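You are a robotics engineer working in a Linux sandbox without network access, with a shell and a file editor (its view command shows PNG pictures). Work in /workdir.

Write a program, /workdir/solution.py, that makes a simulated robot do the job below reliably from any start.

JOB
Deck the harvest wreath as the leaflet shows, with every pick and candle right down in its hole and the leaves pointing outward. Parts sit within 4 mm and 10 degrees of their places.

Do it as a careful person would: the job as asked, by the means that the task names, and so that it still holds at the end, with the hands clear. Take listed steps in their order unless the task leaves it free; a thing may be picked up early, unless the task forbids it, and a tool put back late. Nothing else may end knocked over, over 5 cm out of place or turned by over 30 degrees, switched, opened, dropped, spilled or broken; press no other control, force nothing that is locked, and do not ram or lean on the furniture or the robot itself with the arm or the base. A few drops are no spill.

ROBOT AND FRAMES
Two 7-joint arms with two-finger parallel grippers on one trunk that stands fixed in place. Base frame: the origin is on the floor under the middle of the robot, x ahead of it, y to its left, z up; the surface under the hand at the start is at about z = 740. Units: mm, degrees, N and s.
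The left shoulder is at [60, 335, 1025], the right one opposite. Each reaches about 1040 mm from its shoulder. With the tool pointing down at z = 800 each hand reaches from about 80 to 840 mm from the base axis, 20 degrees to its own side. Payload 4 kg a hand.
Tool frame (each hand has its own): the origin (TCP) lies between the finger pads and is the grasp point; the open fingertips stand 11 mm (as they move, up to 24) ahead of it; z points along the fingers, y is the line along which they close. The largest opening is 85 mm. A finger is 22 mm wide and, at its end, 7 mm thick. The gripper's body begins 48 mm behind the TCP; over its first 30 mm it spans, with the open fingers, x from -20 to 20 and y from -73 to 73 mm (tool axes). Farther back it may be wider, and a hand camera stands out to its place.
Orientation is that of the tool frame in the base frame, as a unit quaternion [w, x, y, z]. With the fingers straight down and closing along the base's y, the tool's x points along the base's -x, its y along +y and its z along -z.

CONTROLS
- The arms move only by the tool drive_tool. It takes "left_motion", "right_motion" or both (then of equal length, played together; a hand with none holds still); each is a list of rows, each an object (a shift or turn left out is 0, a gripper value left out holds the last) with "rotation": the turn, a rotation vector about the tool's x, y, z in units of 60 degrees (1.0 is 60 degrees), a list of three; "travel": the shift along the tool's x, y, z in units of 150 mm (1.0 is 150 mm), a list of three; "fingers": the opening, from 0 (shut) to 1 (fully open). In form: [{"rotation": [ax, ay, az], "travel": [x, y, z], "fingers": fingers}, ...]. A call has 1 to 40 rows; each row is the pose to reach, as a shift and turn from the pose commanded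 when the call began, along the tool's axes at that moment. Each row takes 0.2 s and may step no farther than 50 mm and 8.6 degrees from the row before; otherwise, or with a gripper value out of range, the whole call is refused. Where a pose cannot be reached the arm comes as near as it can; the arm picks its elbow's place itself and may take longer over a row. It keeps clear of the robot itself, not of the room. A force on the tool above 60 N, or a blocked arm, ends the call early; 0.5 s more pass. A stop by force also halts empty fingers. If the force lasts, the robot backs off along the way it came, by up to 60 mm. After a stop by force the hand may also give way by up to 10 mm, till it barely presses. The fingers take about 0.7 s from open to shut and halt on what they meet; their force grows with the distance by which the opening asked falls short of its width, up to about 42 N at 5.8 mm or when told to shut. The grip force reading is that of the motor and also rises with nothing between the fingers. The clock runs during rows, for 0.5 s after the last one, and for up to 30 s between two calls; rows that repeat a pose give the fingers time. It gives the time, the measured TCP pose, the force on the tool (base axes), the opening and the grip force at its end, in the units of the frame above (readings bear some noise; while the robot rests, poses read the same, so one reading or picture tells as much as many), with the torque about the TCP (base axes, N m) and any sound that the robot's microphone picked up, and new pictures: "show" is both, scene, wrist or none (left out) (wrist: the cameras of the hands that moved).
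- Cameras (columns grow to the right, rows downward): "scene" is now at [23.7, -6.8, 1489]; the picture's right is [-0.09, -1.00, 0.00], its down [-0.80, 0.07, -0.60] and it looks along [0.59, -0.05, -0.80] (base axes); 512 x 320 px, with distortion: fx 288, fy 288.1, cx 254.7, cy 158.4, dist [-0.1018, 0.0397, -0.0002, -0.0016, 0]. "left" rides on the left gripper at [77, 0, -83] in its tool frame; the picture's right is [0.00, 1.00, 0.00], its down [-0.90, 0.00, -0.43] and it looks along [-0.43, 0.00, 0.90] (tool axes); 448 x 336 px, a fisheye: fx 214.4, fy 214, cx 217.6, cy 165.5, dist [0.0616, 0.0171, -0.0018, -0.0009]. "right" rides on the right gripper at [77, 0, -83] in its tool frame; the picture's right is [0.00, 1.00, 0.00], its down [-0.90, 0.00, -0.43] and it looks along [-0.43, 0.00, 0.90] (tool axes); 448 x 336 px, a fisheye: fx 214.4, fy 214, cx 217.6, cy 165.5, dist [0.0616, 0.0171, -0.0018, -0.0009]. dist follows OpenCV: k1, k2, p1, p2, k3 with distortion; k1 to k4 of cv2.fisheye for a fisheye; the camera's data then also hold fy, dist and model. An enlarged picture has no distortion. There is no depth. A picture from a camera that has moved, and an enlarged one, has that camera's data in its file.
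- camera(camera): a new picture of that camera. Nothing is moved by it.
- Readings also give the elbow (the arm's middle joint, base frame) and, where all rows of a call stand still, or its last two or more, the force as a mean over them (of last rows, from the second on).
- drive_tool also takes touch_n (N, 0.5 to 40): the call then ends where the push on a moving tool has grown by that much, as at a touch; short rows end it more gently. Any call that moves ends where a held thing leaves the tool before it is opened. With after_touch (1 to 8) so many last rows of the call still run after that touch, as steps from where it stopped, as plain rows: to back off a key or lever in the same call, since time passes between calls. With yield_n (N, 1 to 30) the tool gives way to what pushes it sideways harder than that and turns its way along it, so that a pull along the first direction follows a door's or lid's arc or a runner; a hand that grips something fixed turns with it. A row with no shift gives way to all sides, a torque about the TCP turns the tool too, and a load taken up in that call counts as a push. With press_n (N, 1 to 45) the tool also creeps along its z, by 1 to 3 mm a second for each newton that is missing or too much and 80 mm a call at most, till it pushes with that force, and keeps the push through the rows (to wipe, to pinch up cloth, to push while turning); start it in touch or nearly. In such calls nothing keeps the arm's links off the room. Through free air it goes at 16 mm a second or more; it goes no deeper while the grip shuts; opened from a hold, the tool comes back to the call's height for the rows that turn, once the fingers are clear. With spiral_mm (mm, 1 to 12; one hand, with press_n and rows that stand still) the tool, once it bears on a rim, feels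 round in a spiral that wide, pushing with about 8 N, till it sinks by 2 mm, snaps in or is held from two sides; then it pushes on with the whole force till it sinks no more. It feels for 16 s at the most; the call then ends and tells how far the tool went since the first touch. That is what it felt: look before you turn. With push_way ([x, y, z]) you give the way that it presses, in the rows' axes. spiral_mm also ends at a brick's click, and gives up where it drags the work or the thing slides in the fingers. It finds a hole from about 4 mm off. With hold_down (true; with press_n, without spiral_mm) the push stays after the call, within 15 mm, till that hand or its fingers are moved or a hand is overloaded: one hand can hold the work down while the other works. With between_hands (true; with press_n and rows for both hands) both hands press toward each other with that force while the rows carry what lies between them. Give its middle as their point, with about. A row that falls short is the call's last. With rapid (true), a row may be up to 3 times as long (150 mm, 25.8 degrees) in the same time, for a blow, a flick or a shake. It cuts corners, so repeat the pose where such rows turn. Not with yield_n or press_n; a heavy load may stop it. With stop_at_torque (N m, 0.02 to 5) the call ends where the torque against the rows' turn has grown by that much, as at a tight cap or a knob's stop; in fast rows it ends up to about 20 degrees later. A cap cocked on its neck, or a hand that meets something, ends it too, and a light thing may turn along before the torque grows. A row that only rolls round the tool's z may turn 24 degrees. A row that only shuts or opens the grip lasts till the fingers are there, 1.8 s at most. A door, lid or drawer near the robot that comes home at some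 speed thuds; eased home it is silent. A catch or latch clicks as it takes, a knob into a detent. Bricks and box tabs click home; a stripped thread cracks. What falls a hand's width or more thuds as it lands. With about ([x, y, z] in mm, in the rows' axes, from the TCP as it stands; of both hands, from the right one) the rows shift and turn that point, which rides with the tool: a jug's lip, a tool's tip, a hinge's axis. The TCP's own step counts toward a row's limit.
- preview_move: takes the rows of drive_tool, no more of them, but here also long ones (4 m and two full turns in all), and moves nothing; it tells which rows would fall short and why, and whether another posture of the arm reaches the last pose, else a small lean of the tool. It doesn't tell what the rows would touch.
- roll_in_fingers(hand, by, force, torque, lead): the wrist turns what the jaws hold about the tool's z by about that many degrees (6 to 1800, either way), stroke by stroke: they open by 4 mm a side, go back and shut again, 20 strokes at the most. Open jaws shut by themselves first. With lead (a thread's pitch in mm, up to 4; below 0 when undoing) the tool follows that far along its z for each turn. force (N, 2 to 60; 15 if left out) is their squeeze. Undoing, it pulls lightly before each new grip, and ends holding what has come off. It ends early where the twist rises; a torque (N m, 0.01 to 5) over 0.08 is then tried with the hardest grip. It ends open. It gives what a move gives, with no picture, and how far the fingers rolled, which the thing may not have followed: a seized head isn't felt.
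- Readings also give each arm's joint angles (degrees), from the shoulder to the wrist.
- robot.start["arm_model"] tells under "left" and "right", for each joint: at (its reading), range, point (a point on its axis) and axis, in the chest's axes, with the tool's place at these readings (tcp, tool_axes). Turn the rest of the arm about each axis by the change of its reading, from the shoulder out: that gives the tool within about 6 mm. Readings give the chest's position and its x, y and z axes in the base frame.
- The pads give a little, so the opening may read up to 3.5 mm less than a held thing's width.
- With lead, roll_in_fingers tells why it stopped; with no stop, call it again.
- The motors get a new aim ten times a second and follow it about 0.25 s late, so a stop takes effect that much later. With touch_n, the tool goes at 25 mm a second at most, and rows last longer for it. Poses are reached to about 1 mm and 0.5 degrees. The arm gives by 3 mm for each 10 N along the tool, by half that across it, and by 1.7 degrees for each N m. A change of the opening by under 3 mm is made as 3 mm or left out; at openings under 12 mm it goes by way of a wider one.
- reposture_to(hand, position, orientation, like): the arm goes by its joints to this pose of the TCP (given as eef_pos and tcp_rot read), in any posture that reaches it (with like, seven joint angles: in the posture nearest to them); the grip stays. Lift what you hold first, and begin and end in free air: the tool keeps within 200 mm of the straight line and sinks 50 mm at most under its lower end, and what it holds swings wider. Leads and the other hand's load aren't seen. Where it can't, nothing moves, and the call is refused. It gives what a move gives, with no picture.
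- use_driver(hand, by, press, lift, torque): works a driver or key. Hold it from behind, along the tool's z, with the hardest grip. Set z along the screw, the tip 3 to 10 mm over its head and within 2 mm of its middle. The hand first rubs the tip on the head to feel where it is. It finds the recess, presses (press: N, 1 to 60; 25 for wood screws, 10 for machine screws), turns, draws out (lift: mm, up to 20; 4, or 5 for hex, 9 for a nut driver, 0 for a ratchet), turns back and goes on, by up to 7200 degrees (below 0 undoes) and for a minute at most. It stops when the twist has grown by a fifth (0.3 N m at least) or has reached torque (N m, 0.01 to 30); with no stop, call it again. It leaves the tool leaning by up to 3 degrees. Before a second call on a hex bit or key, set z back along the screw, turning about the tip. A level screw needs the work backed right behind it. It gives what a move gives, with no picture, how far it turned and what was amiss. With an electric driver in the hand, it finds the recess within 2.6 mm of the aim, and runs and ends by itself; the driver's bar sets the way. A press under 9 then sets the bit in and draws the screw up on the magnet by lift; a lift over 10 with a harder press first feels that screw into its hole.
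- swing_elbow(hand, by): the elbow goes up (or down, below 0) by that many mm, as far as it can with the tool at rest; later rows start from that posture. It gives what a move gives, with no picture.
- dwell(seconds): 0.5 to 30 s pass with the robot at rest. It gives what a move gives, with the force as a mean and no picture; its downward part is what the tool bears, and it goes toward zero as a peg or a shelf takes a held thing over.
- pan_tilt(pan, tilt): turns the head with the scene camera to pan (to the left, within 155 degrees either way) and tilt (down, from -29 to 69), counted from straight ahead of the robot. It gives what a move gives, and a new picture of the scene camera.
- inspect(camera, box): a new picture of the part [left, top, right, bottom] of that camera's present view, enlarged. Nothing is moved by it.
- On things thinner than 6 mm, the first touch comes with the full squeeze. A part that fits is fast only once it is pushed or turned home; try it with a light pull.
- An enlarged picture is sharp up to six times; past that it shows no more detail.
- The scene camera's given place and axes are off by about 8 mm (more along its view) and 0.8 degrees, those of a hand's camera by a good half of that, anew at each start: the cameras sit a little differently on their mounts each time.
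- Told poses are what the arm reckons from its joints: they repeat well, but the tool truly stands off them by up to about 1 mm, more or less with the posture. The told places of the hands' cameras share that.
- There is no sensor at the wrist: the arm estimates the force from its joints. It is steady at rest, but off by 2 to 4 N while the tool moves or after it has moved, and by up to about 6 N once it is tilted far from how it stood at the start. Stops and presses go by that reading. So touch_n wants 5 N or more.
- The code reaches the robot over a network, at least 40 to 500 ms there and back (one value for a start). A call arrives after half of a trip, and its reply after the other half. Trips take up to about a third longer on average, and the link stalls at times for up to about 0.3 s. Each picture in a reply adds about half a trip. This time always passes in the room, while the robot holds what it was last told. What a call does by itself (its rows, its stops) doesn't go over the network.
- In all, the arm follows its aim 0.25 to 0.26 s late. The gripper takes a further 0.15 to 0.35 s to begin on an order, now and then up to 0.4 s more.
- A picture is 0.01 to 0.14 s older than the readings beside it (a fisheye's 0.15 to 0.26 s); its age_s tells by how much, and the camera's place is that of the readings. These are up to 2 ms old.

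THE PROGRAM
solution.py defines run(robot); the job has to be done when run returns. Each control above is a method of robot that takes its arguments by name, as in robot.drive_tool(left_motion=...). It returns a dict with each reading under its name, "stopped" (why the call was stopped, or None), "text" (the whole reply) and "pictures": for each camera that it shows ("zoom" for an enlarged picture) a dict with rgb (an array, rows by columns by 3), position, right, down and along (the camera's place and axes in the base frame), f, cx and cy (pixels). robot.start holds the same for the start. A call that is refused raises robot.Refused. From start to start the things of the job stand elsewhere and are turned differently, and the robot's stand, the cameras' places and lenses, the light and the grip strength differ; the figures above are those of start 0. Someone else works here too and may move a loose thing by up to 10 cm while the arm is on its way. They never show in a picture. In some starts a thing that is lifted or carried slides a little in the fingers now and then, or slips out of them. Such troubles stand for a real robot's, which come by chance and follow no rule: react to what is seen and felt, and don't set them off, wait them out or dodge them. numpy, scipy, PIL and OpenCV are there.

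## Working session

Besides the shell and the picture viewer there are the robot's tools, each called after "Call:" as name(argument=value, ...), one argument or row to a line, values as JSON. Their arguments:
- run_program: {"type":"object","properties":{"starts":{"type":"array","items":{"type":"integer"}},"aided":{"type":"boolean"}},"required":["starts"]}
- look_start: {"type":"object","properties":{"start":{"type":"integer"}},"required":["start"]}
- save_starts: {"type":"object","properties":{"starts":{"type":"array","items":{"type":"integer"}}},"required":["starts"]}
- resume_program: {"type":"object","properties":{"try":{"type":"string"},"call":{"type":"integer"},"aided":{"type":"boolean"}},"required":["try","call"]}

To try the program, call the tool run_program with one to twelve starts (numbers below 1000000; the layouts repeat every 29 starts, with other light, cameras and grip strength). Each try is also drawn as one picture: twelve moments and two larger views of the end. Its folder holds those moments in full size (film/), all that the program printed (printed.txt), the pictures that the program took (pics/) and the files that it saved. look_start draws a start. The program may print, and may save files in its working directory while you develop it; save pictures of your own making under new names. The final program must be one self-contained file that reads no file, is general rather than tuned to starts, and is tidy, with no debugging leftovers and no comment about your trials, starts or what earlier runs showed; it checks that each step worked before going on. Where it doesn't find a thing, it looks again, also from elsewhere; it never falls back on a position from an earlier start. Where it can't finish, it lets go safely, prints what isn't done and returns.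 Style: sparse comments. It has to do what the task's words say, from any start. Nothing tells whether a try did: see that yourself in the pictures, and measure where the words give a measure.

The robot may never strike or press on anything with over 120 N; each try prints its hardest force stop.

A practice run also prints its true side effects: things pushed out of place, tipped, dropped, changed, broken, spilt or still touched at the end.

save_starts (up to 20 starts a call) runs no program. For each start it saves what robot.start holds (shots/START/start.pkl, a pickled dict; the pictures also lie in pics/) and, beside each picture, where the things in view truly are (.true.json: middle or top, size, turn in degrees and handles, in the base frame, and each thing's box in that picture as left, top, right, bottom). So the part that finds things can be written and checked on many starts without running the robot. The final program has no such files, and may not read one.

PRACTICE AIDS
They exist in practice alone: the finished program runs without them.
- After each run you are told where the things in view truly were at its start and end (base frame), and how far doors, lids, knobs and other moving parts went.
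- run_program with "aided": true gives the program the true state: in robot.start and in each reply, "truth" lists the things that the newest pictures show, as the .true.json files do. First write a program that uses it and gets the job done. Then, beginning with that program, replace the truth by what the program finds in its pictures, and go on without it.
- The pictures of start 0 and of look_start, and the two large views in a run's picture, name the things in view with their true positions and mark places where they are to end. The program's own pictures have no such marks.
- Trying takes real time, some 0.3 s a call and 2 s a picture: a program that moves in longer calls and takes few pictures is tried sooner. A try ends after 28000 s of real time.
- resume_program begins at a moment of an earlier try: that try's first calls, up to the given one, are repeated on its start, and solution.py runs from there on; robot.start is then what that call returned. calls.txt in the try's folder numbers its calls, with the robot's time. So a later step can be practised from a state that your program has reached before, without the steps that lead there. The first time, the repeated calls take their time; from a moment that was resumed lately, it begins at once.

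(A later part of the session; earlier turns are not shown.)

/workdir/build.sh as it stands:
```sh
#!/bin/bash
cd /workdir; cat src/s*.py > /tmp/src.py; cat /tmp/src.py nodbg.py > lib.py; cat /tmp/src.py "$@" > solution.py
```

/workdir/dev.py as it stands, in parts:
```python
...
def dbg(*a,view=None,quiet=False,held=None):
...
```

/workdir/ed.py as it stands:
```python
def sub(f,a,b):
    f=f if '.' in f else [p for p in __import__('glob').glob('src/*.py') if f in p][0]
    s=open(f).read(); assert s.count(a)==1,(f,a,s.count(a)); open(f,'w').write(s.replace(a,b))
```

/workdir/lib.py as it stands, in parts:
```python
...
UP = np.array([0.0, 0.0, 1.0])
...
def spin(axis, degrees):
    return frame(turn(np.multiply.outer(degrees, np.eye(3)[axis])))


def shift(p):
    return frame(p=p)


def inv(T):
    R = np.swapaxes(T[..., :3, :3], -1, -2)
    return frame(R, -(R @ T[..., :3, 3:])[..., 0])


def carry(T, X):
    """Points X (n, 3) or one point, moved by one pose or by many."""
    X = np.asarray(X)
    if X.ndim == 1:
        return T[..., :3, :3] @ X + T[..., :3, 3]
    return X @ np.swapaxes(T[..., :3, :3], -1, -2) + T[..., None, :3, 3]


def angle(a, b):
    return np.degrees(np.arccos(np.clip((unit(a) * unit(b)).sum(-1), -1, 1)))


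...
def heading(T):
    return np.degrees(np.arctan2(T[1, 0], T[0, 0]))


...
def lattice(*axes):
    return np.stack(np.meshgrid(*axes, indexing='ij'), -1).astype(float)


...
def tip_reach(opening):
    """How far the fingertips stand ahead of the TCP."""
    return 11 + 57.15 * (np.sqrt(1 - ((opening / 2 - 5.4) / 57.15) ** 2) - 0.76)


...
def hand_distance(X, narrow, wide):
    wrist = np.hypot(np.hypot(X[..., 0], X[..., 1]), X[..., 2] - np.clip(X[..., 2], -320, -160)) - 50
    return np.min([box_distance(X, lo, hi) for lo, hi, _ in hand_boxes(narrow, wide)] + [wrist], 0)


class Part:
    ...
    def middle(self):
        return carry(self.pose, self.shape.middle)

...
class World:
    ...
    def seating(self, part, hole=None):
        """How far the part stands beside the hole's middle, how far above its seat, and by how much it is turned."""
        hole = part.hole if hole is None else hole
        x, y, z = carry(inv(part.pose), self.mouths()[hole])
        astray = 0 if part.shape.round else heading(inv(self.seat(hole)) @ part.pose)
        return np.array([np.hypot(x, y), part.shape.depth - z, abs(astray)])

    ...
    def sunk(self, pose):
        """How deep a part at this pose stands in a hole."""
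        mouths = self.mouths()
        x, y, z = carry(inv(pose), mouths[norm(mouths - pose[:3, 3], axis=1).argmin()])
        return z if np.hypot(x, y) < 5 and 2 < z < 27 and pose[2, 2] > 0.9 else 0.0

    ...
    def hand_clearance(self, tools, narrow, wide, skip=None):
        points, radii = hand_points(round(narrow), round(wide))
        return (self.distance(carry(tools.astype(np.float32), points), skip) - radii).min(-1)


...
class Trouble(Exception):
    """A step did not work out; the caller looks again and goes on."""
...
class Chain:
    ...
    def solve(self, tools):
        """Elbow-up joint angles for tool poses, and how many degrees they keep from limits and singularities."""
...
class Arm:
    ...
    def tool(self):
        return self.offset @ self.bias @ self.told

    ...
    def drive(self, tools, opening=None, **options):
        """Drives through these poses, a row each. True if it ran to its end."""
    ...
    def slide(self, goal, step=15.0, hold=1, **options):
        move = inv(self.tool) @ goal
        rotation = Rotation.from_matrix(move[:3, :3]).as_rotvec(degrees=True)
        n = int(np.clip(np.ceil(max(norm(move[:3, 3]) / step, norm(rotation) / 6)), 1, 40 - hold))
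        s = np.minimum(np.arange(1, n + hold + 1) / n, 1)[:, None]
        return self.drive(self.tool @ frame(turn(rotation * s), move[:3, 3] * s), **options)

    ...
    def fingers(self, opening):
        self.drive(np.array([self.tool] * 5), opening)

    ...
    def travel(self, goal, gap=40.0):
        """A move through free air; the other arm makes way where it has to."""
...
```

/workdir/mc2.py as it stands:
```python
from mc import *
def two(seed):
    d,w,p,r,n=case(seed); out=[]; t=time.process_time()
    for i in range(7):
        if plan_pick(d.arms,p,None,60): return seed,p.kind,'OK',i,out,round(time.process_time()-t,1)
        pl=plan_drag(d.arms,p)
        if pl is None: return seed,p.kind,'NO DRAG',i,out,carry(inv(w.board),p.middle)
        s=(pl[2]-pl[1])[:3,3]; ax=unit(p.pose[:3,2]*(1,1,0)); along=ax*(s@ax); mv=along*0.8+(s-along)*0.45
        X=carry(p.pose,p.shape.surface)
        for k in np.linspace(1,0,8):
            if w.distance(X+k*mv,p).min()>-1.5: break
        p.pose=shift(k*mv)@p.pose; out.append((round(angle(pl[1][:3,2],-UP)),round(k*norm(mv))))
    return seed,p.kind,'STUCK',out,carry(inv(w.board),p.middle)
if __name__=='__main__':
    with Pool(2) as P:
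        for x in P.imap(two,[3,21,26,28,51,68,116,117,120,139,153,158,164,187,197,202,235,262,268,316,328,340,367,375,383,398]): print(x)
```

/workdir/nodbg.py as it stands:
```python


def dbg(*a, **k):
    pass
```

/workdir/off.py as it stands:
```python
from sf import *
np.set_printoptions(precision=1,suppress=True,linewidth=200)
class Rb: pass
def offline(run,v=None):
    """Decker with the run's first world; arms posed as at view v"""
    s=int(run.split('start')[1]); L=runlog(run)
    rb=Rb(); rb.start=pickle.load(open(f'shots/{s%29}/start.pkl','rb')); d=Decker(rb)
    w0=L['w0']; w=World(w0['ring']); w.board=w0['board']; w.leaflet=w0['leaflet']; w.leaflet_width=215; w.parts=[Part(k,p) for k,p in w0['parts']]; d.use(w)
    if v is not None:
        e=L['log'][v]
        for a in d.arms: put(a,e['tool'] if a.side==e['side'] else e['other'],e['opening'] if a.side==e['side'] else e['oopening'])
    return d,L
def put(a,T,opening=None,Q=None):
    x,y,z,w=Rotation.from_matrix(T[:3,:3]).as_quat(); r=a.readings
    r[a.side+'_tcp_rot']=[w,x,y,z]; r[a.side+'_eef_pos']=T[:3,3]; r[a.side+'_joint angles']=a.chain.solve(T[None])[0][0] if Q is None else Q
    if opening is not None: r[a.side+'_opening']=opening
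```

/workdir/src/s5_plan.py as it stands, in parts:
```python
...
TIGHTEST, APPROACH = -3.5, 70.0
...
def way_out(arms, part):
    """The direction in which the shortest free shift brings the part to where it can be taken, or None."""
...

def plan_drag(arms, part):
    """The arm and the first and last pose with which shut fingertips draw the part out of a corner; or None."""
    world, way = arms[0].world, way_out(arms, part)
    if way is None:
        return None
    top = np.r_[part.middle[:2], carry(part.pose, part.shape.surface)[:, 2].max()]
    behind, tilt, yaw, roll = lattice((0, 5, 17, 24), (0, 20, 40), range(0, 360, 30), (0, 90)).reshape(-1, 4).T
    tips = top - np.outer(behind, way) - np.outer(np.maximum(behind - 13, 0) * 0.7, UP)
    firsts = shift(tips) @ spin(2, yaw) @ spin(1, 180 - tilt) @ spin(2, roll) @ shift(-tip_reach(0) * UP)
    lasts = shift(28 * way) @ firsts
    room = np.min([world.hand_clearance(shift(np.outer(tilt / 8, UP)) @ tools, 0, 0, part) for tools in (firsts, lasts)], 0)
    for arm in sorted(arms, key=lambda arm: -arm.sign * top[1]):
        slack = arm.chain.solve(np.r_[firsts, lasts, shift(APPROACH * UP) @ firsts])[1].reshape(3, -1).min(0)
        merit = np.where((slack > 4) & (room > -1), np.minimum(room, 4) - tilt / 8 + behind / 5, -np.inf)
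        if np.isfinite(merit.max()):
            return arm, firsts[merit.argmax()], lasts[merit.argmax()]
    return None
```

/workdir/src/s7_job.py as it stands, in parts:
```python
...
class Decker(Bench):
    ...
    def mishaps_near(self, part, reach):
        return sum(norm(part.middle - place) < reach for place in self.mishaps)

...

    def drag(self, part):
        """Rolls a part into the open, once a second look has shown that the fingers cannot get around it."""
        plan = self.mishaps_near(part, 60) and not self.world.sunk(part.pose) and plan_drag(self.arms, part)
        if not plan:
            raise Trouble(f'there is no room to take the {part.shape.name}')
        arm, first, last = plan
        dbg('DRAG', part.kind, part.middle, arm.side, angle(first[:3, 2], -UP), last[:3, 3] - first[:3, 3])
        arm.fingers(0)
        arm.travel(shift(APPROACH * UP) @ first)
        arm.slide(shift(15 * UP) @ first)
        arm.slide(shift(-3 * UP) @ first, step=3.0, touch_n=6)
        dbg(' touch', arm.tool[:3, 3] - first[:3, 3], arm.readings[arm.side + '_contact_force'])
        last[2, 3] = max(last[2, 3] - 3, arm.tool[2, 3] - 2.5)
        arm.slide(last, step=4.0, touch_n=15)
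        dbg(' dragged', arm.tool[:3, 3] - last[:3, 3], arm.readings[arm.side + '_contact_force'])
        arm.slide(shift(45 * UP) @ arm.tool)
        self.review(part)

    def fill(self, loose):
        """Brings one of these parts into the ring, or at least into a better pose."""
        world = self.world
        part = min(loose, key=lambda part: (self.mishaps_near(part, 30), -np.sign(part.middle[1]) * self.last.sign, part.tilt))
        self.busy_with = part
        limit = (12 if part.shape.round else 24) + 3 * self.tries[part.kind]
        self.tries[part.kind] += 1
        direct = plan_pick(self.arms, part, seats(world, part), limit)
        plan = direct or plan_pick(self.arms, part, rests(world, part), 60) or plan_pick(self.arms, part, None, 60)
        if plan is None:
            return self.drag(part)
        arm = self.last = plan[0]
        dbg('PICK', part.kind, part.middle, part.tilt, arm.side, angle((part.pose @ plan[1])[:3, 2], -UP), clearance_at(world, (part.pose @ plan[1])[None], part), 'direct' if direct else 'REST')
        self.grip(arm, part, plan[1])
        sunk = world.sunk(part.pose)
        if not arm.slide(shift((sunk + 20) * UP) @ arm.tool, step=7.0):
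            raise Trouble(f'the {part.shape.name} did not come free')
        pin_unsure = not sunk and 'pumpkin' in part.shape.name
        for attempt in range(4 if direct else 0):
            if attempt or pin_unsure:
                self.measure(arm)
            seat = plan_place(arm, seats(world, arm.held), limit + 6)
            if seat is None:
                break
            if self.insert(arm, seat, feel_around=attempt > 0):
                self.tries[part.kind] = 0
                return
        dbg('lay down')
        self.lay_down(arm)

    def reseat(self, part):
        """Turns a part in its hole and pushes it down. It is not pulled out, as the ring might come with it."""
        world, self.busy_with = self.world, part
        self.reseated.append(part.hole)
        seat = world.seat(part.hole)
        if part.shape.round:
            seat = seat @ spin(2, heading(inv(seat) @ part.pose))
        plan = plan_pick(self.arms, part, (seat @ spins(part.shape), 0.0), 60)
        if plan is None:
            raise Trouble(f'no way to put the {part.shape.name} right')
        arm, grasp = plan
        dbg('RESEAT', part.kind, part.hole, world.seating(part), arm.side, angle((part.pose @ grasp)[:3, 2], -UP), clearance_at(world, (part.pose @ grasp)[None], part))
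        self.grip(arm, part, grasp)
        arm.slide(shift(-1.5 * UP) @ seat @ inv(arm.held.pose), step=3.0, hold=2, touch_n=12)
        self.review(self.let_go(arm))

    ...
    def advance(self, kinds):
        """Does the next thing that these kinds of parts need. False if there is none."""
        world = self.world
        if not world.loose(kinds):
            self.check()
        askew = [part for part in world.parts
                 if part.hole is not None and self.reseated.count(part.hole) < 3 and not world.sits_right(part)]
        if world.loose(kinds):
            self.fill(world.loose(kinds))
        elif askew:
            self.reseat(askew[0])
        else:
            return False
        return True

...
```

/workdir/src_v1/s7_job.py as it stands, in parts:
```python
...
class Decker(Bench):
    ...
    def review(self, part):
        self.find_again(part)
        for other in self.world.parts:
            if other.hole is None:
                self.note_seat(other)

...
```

```bash
cd /workdir; export OMP_NUM_THREADS=1; python - <<'E'
from ed import sub
s=open('src/s5_plan.py').read()
a=s.index('def plan_drag')
s=s[:a]+'''def best_stroke(arms, part, tips, merit):
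    """Of these paths for the shut fingertips, the best that keeps clear of other things: its arm and tool poses; or None."""
    world, strokes = arms[0].world, tips @ shift(-tip_reach(0) * UP)
    room = world.hand_clearance(strokes[:, ::4], 0, 0, part).min(1)
    for arm in sorted(arms, key=lambda arm: -arm.sign * part.middle[1]):
        for i in sorted(np.flatnonzero(room > -3), key=lambda i: -min(room[i], 4) - merit[i])[:12]:
            if arm.chain.solve(np.r_[strokes[i], shift(APPROACH * UP) @ strokes[i, :1]])[1].min() > 4:
                return arm, strokes[i]
    return None


def plan_drag(arms, part):
    """A stroke that rolls a lying part out of a corner, from behind or by its top; or None."""
    way = way_out(arms, part)
    if way is None:
        return None
    top = np.r_[part.middle[:2], carry(part.pose, part.shape.surface)[:, 2].max()]
    behind, tilt, yaw, roll = lattice((0, 5, 17, 24), (0, 20, 40), range(0, 360, 30), (0, 90)).reshape(-1, 4).T
    places = top - np.outer(behind, way) - np.outer(np.maximum(behind - 9, 3) * 0.7 - tilt / 10, UP)
    tips = shift(places) @ spin(2, yaw) @ spin(1, 180 - tilt) @ spin(2, roll)
    return best_stroke(arms, part, shift(np.outer(np.linspace(0, 28, 9), way)) @ tips[:, None], behind / 5 - tilt / 8)


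def plan_turn(arms, part):
    """A stroke that pushes a leaf's tip round in its hole, toward the outside; or None."""
    seat = arms[0].world.seat(part.hole)
    astray = heading(inv(seat) @ part.pose)
    side = np.sign(astray)
    tilt, flip = lattice((0, 20, -20, 40), (0, 180)).reshape(-1, 2).T
    tips = shift((44, 13.5 * side, 46)) @ spin(1, 180 + tilt) @ spin(2, flip)
    arc = side * np.linspace(abs(astray) + 9, max(abs(astray) - 60, -2), 13)
    return best_stroke(arms, part, seat @ spin(2, arc) @ tips[:, None], -np.abs(tilt) / 8)


'''
open('src/s5_plan.py','w').write(s)
s=open('src/s7_job.py').read()
a=s.index('    def drag(self'); b=s.index('    def fill(self')
s=s[:a]+'''    def stroke(self, part, arm, tools):
        """Pushes the part with the shut fingertips, and looks at what came of it."""
        dbg('STROKE', part.kind, part.middle, arm.side, angle(tools[0, :3, 2], -UP), tools[-1, :3, 3] - tools[0, :3, 3])
        arm.fingers(0)
        arm.travel(shift(APPROACH * UP) @ tools[0])
        arm.slide(shift(20 * UP) @ tools[0])
        arm.slide(tools[0], step=3.0, touch_n=6)
        dbg(' touch', arm.tool[:3, 3] - tools[0, :3, 3], arm.readings[arm.side + '_contact_force'])
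        arm.drive(shift(max(arm.tool[2, 3] - tools[0, 2, 3] - 2.5, 0) * UP) @ tools, touch_n=12)
        dbg(' stroked', arm.tool[:3, 3] - tools[-1, :3, 3], arm.readings[arm.side + '_contact_force'])
        arm.slide(shift(45 * UP) @ arm.tool, step=7.0)
        self.review(part)

'''+s[b:]
open('src/s7_job.py','w').write(s)
sub('s7','''        if plan is None:
            return self.drag(part)
''','''        if plan is None:
            plan = self.mishaps_near(part, 60) and not world.sunk(part.pose) and plan_drag(self.arms, part)
            if not plan:
                raise Trouble(f'there is no room to take the {part.shape.name}')
            return self.stroke(part, *plan)
''')
sub('s7','''        self.reseated.append(part.hole)
''','''        self.reseated.append(part.hole)
        plan = world.seating(part)[2] > 5 and plan_turn(self.arms, part)
        if plan:
            return self.stroke(part, *plan)
''')
sub('s7',"raise Trouble(f'no way to put the {part.shape.name} right')","raise Trouble(f'there is no room to put the {part.shape.name} right')")
sub('s7','self.reseated.count(part.hole) < 3','self.reseated.count(part.hole) < 5')
E
./build.sh dev.py; python mc2.py 2>&1 | head -3; sed -i 's/s=(pl\[2\]-pl\[1\])\[:3,3\]/s=(pl[1][-1]-pl[1][0])[:3,3]/; s/angle(pl\[1\]\[:3,2\],-UP)/angle(pl[1][0,:3,2],-UP)/' mc2.py; python mc2.py | cut -c1-100 | grep -vc OK;  cat > t8.py <<'E'
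from off import *
import time,lib
for run in ('019_start88','018_start79'):
    d,L=offline(run); w=d.world; w.ring=L['ring']; w.parts=[]
    for k,p,h in L['parts']:
        q=Part(k,w.seat(h)); q.hole=h; w.parts.append(q)
    for q in w.parts:
        if not q.shape.round:
            out=[]; keep=q.pose
            for yaw in (10,-10,20,-20,40,-40,170):
                seat=w.seat(q.hole); q.pose=seat@spin(2,float(yaw))@shift(18*UP)@spin(1,4.)@shift(-18*UP)
                r=plan_turn(d.arms,q)
                if r:
                    X=carry(inv(r[1][0])@q.pose,q.shape.surface); X2=carry(inv(r[1][-1])@seat@shift(18*UP)@spin(1,4.)@shift(-18*UP),q.shape.surface)
                    out.append('%s%d:%.0f/%.0f/%.1f'%(r[0].side[0],round(angle(r[1][0,:3,2],-UP)),w.hand_clearance(r[1],0,0,q).min(),hand_distance(X,0,0).min(),hand_distance(X2,0,0).min()))
                else: out.append('-')
            q.pose=keep; print(run,q.kind,q.hole,*out)
E
python t8.py
```

```text
multiprocessing.pool.RemoteTraceback: 
"""
Traceback (most recent call last):
7
019_start88 red 1 r20:13/-1/-1.0 r0:14/0/-0.8 r20:11/-1/-1.0 r0:8/0/-0.8 r20:-0/-1/-1.0 r0:1/0/-0.8 r0:2/0/30.3
019_start88 yellow 13 l0:15/0/-0.8 l0:14/0/-0.8 l0:12/0/-0.8 l0:8/0/-0.8 l0:3/0/-0.8 l0:1/0/-0.8 l0:2/0/30.3
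019_start88 yellow 5 r0:15/0/-0.8 r0:14/0/-0.8 r0:12/0/-0.8 r0:8/0/-0.8 r0:3/0/-0.8 r20:4/4/-0.3 r0:2/0/30.3
019_start88 red 9 l0:15/0/-0.8 l0:14/0/-0.8 l0:12/0/-0.8 l0:8/0/-0.8 l0:3/0/-0.8 l20:4/4/-0.3 l0:2/0/30.3
018_start79 yellow 5 r0:15/0/-0.8 r0:14/0/-0.8 r0:12/0/-0.8 r0:8/0/-0.8 r0:3/0/-0.8 r20:4/4/-0.3 r0:2/0/30.3
018_start79 red 1 - - - - - - -
018_start79 yellow 13 l0:15/0/-0.8 - l0:12/0/-0.8 - l0:3/0/-0.8 - r20:2/4/32.5
018_start79 red 9 l0:15/0/-0.8 l0:14/0/-0.8 l0:12/0/-0.8 l0:8/0/-0.8 l0:3/0/-0.8 l20:4/4/-0.3 l0:2/0/30.3
```

```bash
cd /workdir; export OMP_NUM_THREADS=1; python - <<'E'
from ed import sub
sub('s5','''    side = np.sign(astray)
    tilt, flip = lattice((0, 20, -20, 40), (0, 180)).reshape(-1, 2).T
    tips = shift((44, 13.5 * side, 46)) @ spin(1, 180 + tilt) @ spin(2, flip)
    arc = side * np.linspace(abs(astray) + 9, max(abs(astray) - 60, -2), 13)
    return best_stroke(arms, part, seat @ spin(2, arc) @ tips[:, None], -np.abs(tilt) / 8)
''','''    tilt, yaw, flip = lattice((0, 20, 35), range(0, 360, 45), (0, 180)).reshape(-1, 3).T
    tips = shift((47, 0, 44)) @ spin(2, yaw) @ spin(1, tilt) @ spin(2, flip - yaw) @ spin(1, 180.0)
    beside = spin(2, np.sign(astray) * np.arange(60.0)) @ tips[:, None]
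    blade = carry(inv(beside @ shift(-tip_reach(0) * UP)), part.shape.pieces[0].vertices)
    touching = beside[np.arange(len(tips)), np.argmax(hand_distance(blade, 0, 0).min(-1) > 0, 1)]
    arc = np.sign(astray) * np.linspace(abs(astray) + 9, max(abs(astray) - 60, -3), 13)
    return best_stroke(arms, part, seat @ spin(2, arc) @ touching[:, None], -tilt / 8)
''')
sub('s5','''        for i in sorted(np.flatnonzero(room > -3), key=lambda i: -min(room[i], 4) - merit[i])[:12]:
            if arm.chain.solve(np.r_[strokes[i], shift(APPROACH * UP) @ strokes[i, :1]])[1].min() > 4:
                return arm, strokes[i]
    return None
''','''        tools = np.concatenate([strokes[:, ::2], shift(APPROACH * UP) @ strokes[:, :1]], 1)
        slack = arm.chain.solve(tools.reshape(-1, 4, 4))[1].reshape(len(tools), -1).min(1)
        worth = np.where((slack > 4) & (room > -3), np.minimum(room, 4) + merit, -np.inf)
        if np.isfinite(worth.max()):
            return arm, strokes[worth.argmax()]
    return None
''')
E
./build.sh dev.py; python t8.py;  python mc2.py | cut -c1-120 | grep -v OK
```

```text
019_start88 red 1 r20:12/-2/-1.4 r0:8/-1/-1.3 r20:8/-2/-1.4 r0:5/-1/-1.3 r20:-0/-2/-1.4 r0:-1/-1/-1.3 r0:0/-1/31.7
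019_start88 yellow 13 l0:15/-1/-1.3 l0:8/-1/-1.3 l0:11/-1/-1.3 l0:5/-1/-1.3 l20:8/1/-1.4 l20:2/-0/-2.1 l0:0/-1/31.7
019_start88 yellow 5 r0:15/-1/-1.3 r0:8/-1/-1.3 r0:11/-1/-1.3 r0:5/-1/-1.3 r20:8/1/-1.4 r20:7/1/-1.4 r0:0/-1/31.7
019_start88 red 9 l0:15/-1/-1.3 l0:8/-1/-1.3 l0:11/-1/-1.3 l0:5/-1/-1.3 l20:8/1/-1.4 l20:7/1/-1.4 l0:0/-1/31.7
018_start79 yellow 5 r0:15/-1/-1.3 r0:8/-1/-1.3 r0:11/-1/-1.3 r0:5/-1/-1.3 r20:8/1/-1.4 r20:7/1/-1.4 r0:0/-1/31.7
018_start79 red 1 l35:-0/-3/-0.4 r35:6/1/-1.3 l35:-0/-3/-0.4 r35:-0/1/-1.3 - - r20:2/0/30.9
018_start79 yellow 13 l0:15/-1/-1.3 l20:14/-0/-2.1 l0:11/-1/-1.3 l20:14/-0/-2.1 l20:7/-1/-2.4 - l20:-0/-2/31.2
018_start79 red 9 l0:15/-1/-1.3 l0:8/-1/-1.3 l0:11/-1/-1.3 l0:5/-1/-1.3 l20:8/1/-1.4 l20:7/1/-1.4 l0:0/-1/31.7
(26, 'cone', 'NO DRAG', 3, [(20, 22), (20, 22), (20, 19)], array([ 155.1, -162. ,    8.4]))
(153, 'candle', 'NO DRAG', 0, [], array([156.7, -50.2,   1.8]))
(375, 'candle', 'NO DRAG', 0, [], array([ 179.1, -323.6,    1.8]))
```

```bash
cd /workdir && ls && wc -l src/* && cat build.sh
```

```text
a2.py
a_tmp.py
build.sh
cal0.py
cal0_keep.pkl
cal_start0.pkl
camstat.py
camstat2.py
colours0.pkl
dev.py
e1.py
e2.py
e3.py
e4.py
e_tmp.py
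ed.py
ev.py
fits.pkl
gv.py
hook1.py
ld.py
lib.py
lib0.py
mc.py
mc2.py
montage.py
nodbg.py
off.py
pics
runs
sf.py
shots
show.sh
showlog.py
sm.py
solution.py
src
src_v1
src_v2
src_v3
start0
t.py
t2.py
t3.py
t4.py
t5.py
t6.py
t7.py
t8.py
t9.py
tab.py
tp.py
v
  419 src/s1_geom.py
  227 src/s2_ring.py
  240 src/s3_parts.py
  319 src/s4_arm.py
  218 src/s5_plan.py
  178 src/s6_setup.py
  330 src/s7_job.py
 1931 total
#!/bin/bash
cd /workdir; cat src/s*.py > /tmp/src.py; cat /tmp/src.py nodbg.py > lib.py; cat /tmp/src.py "$@" > solution.py
```

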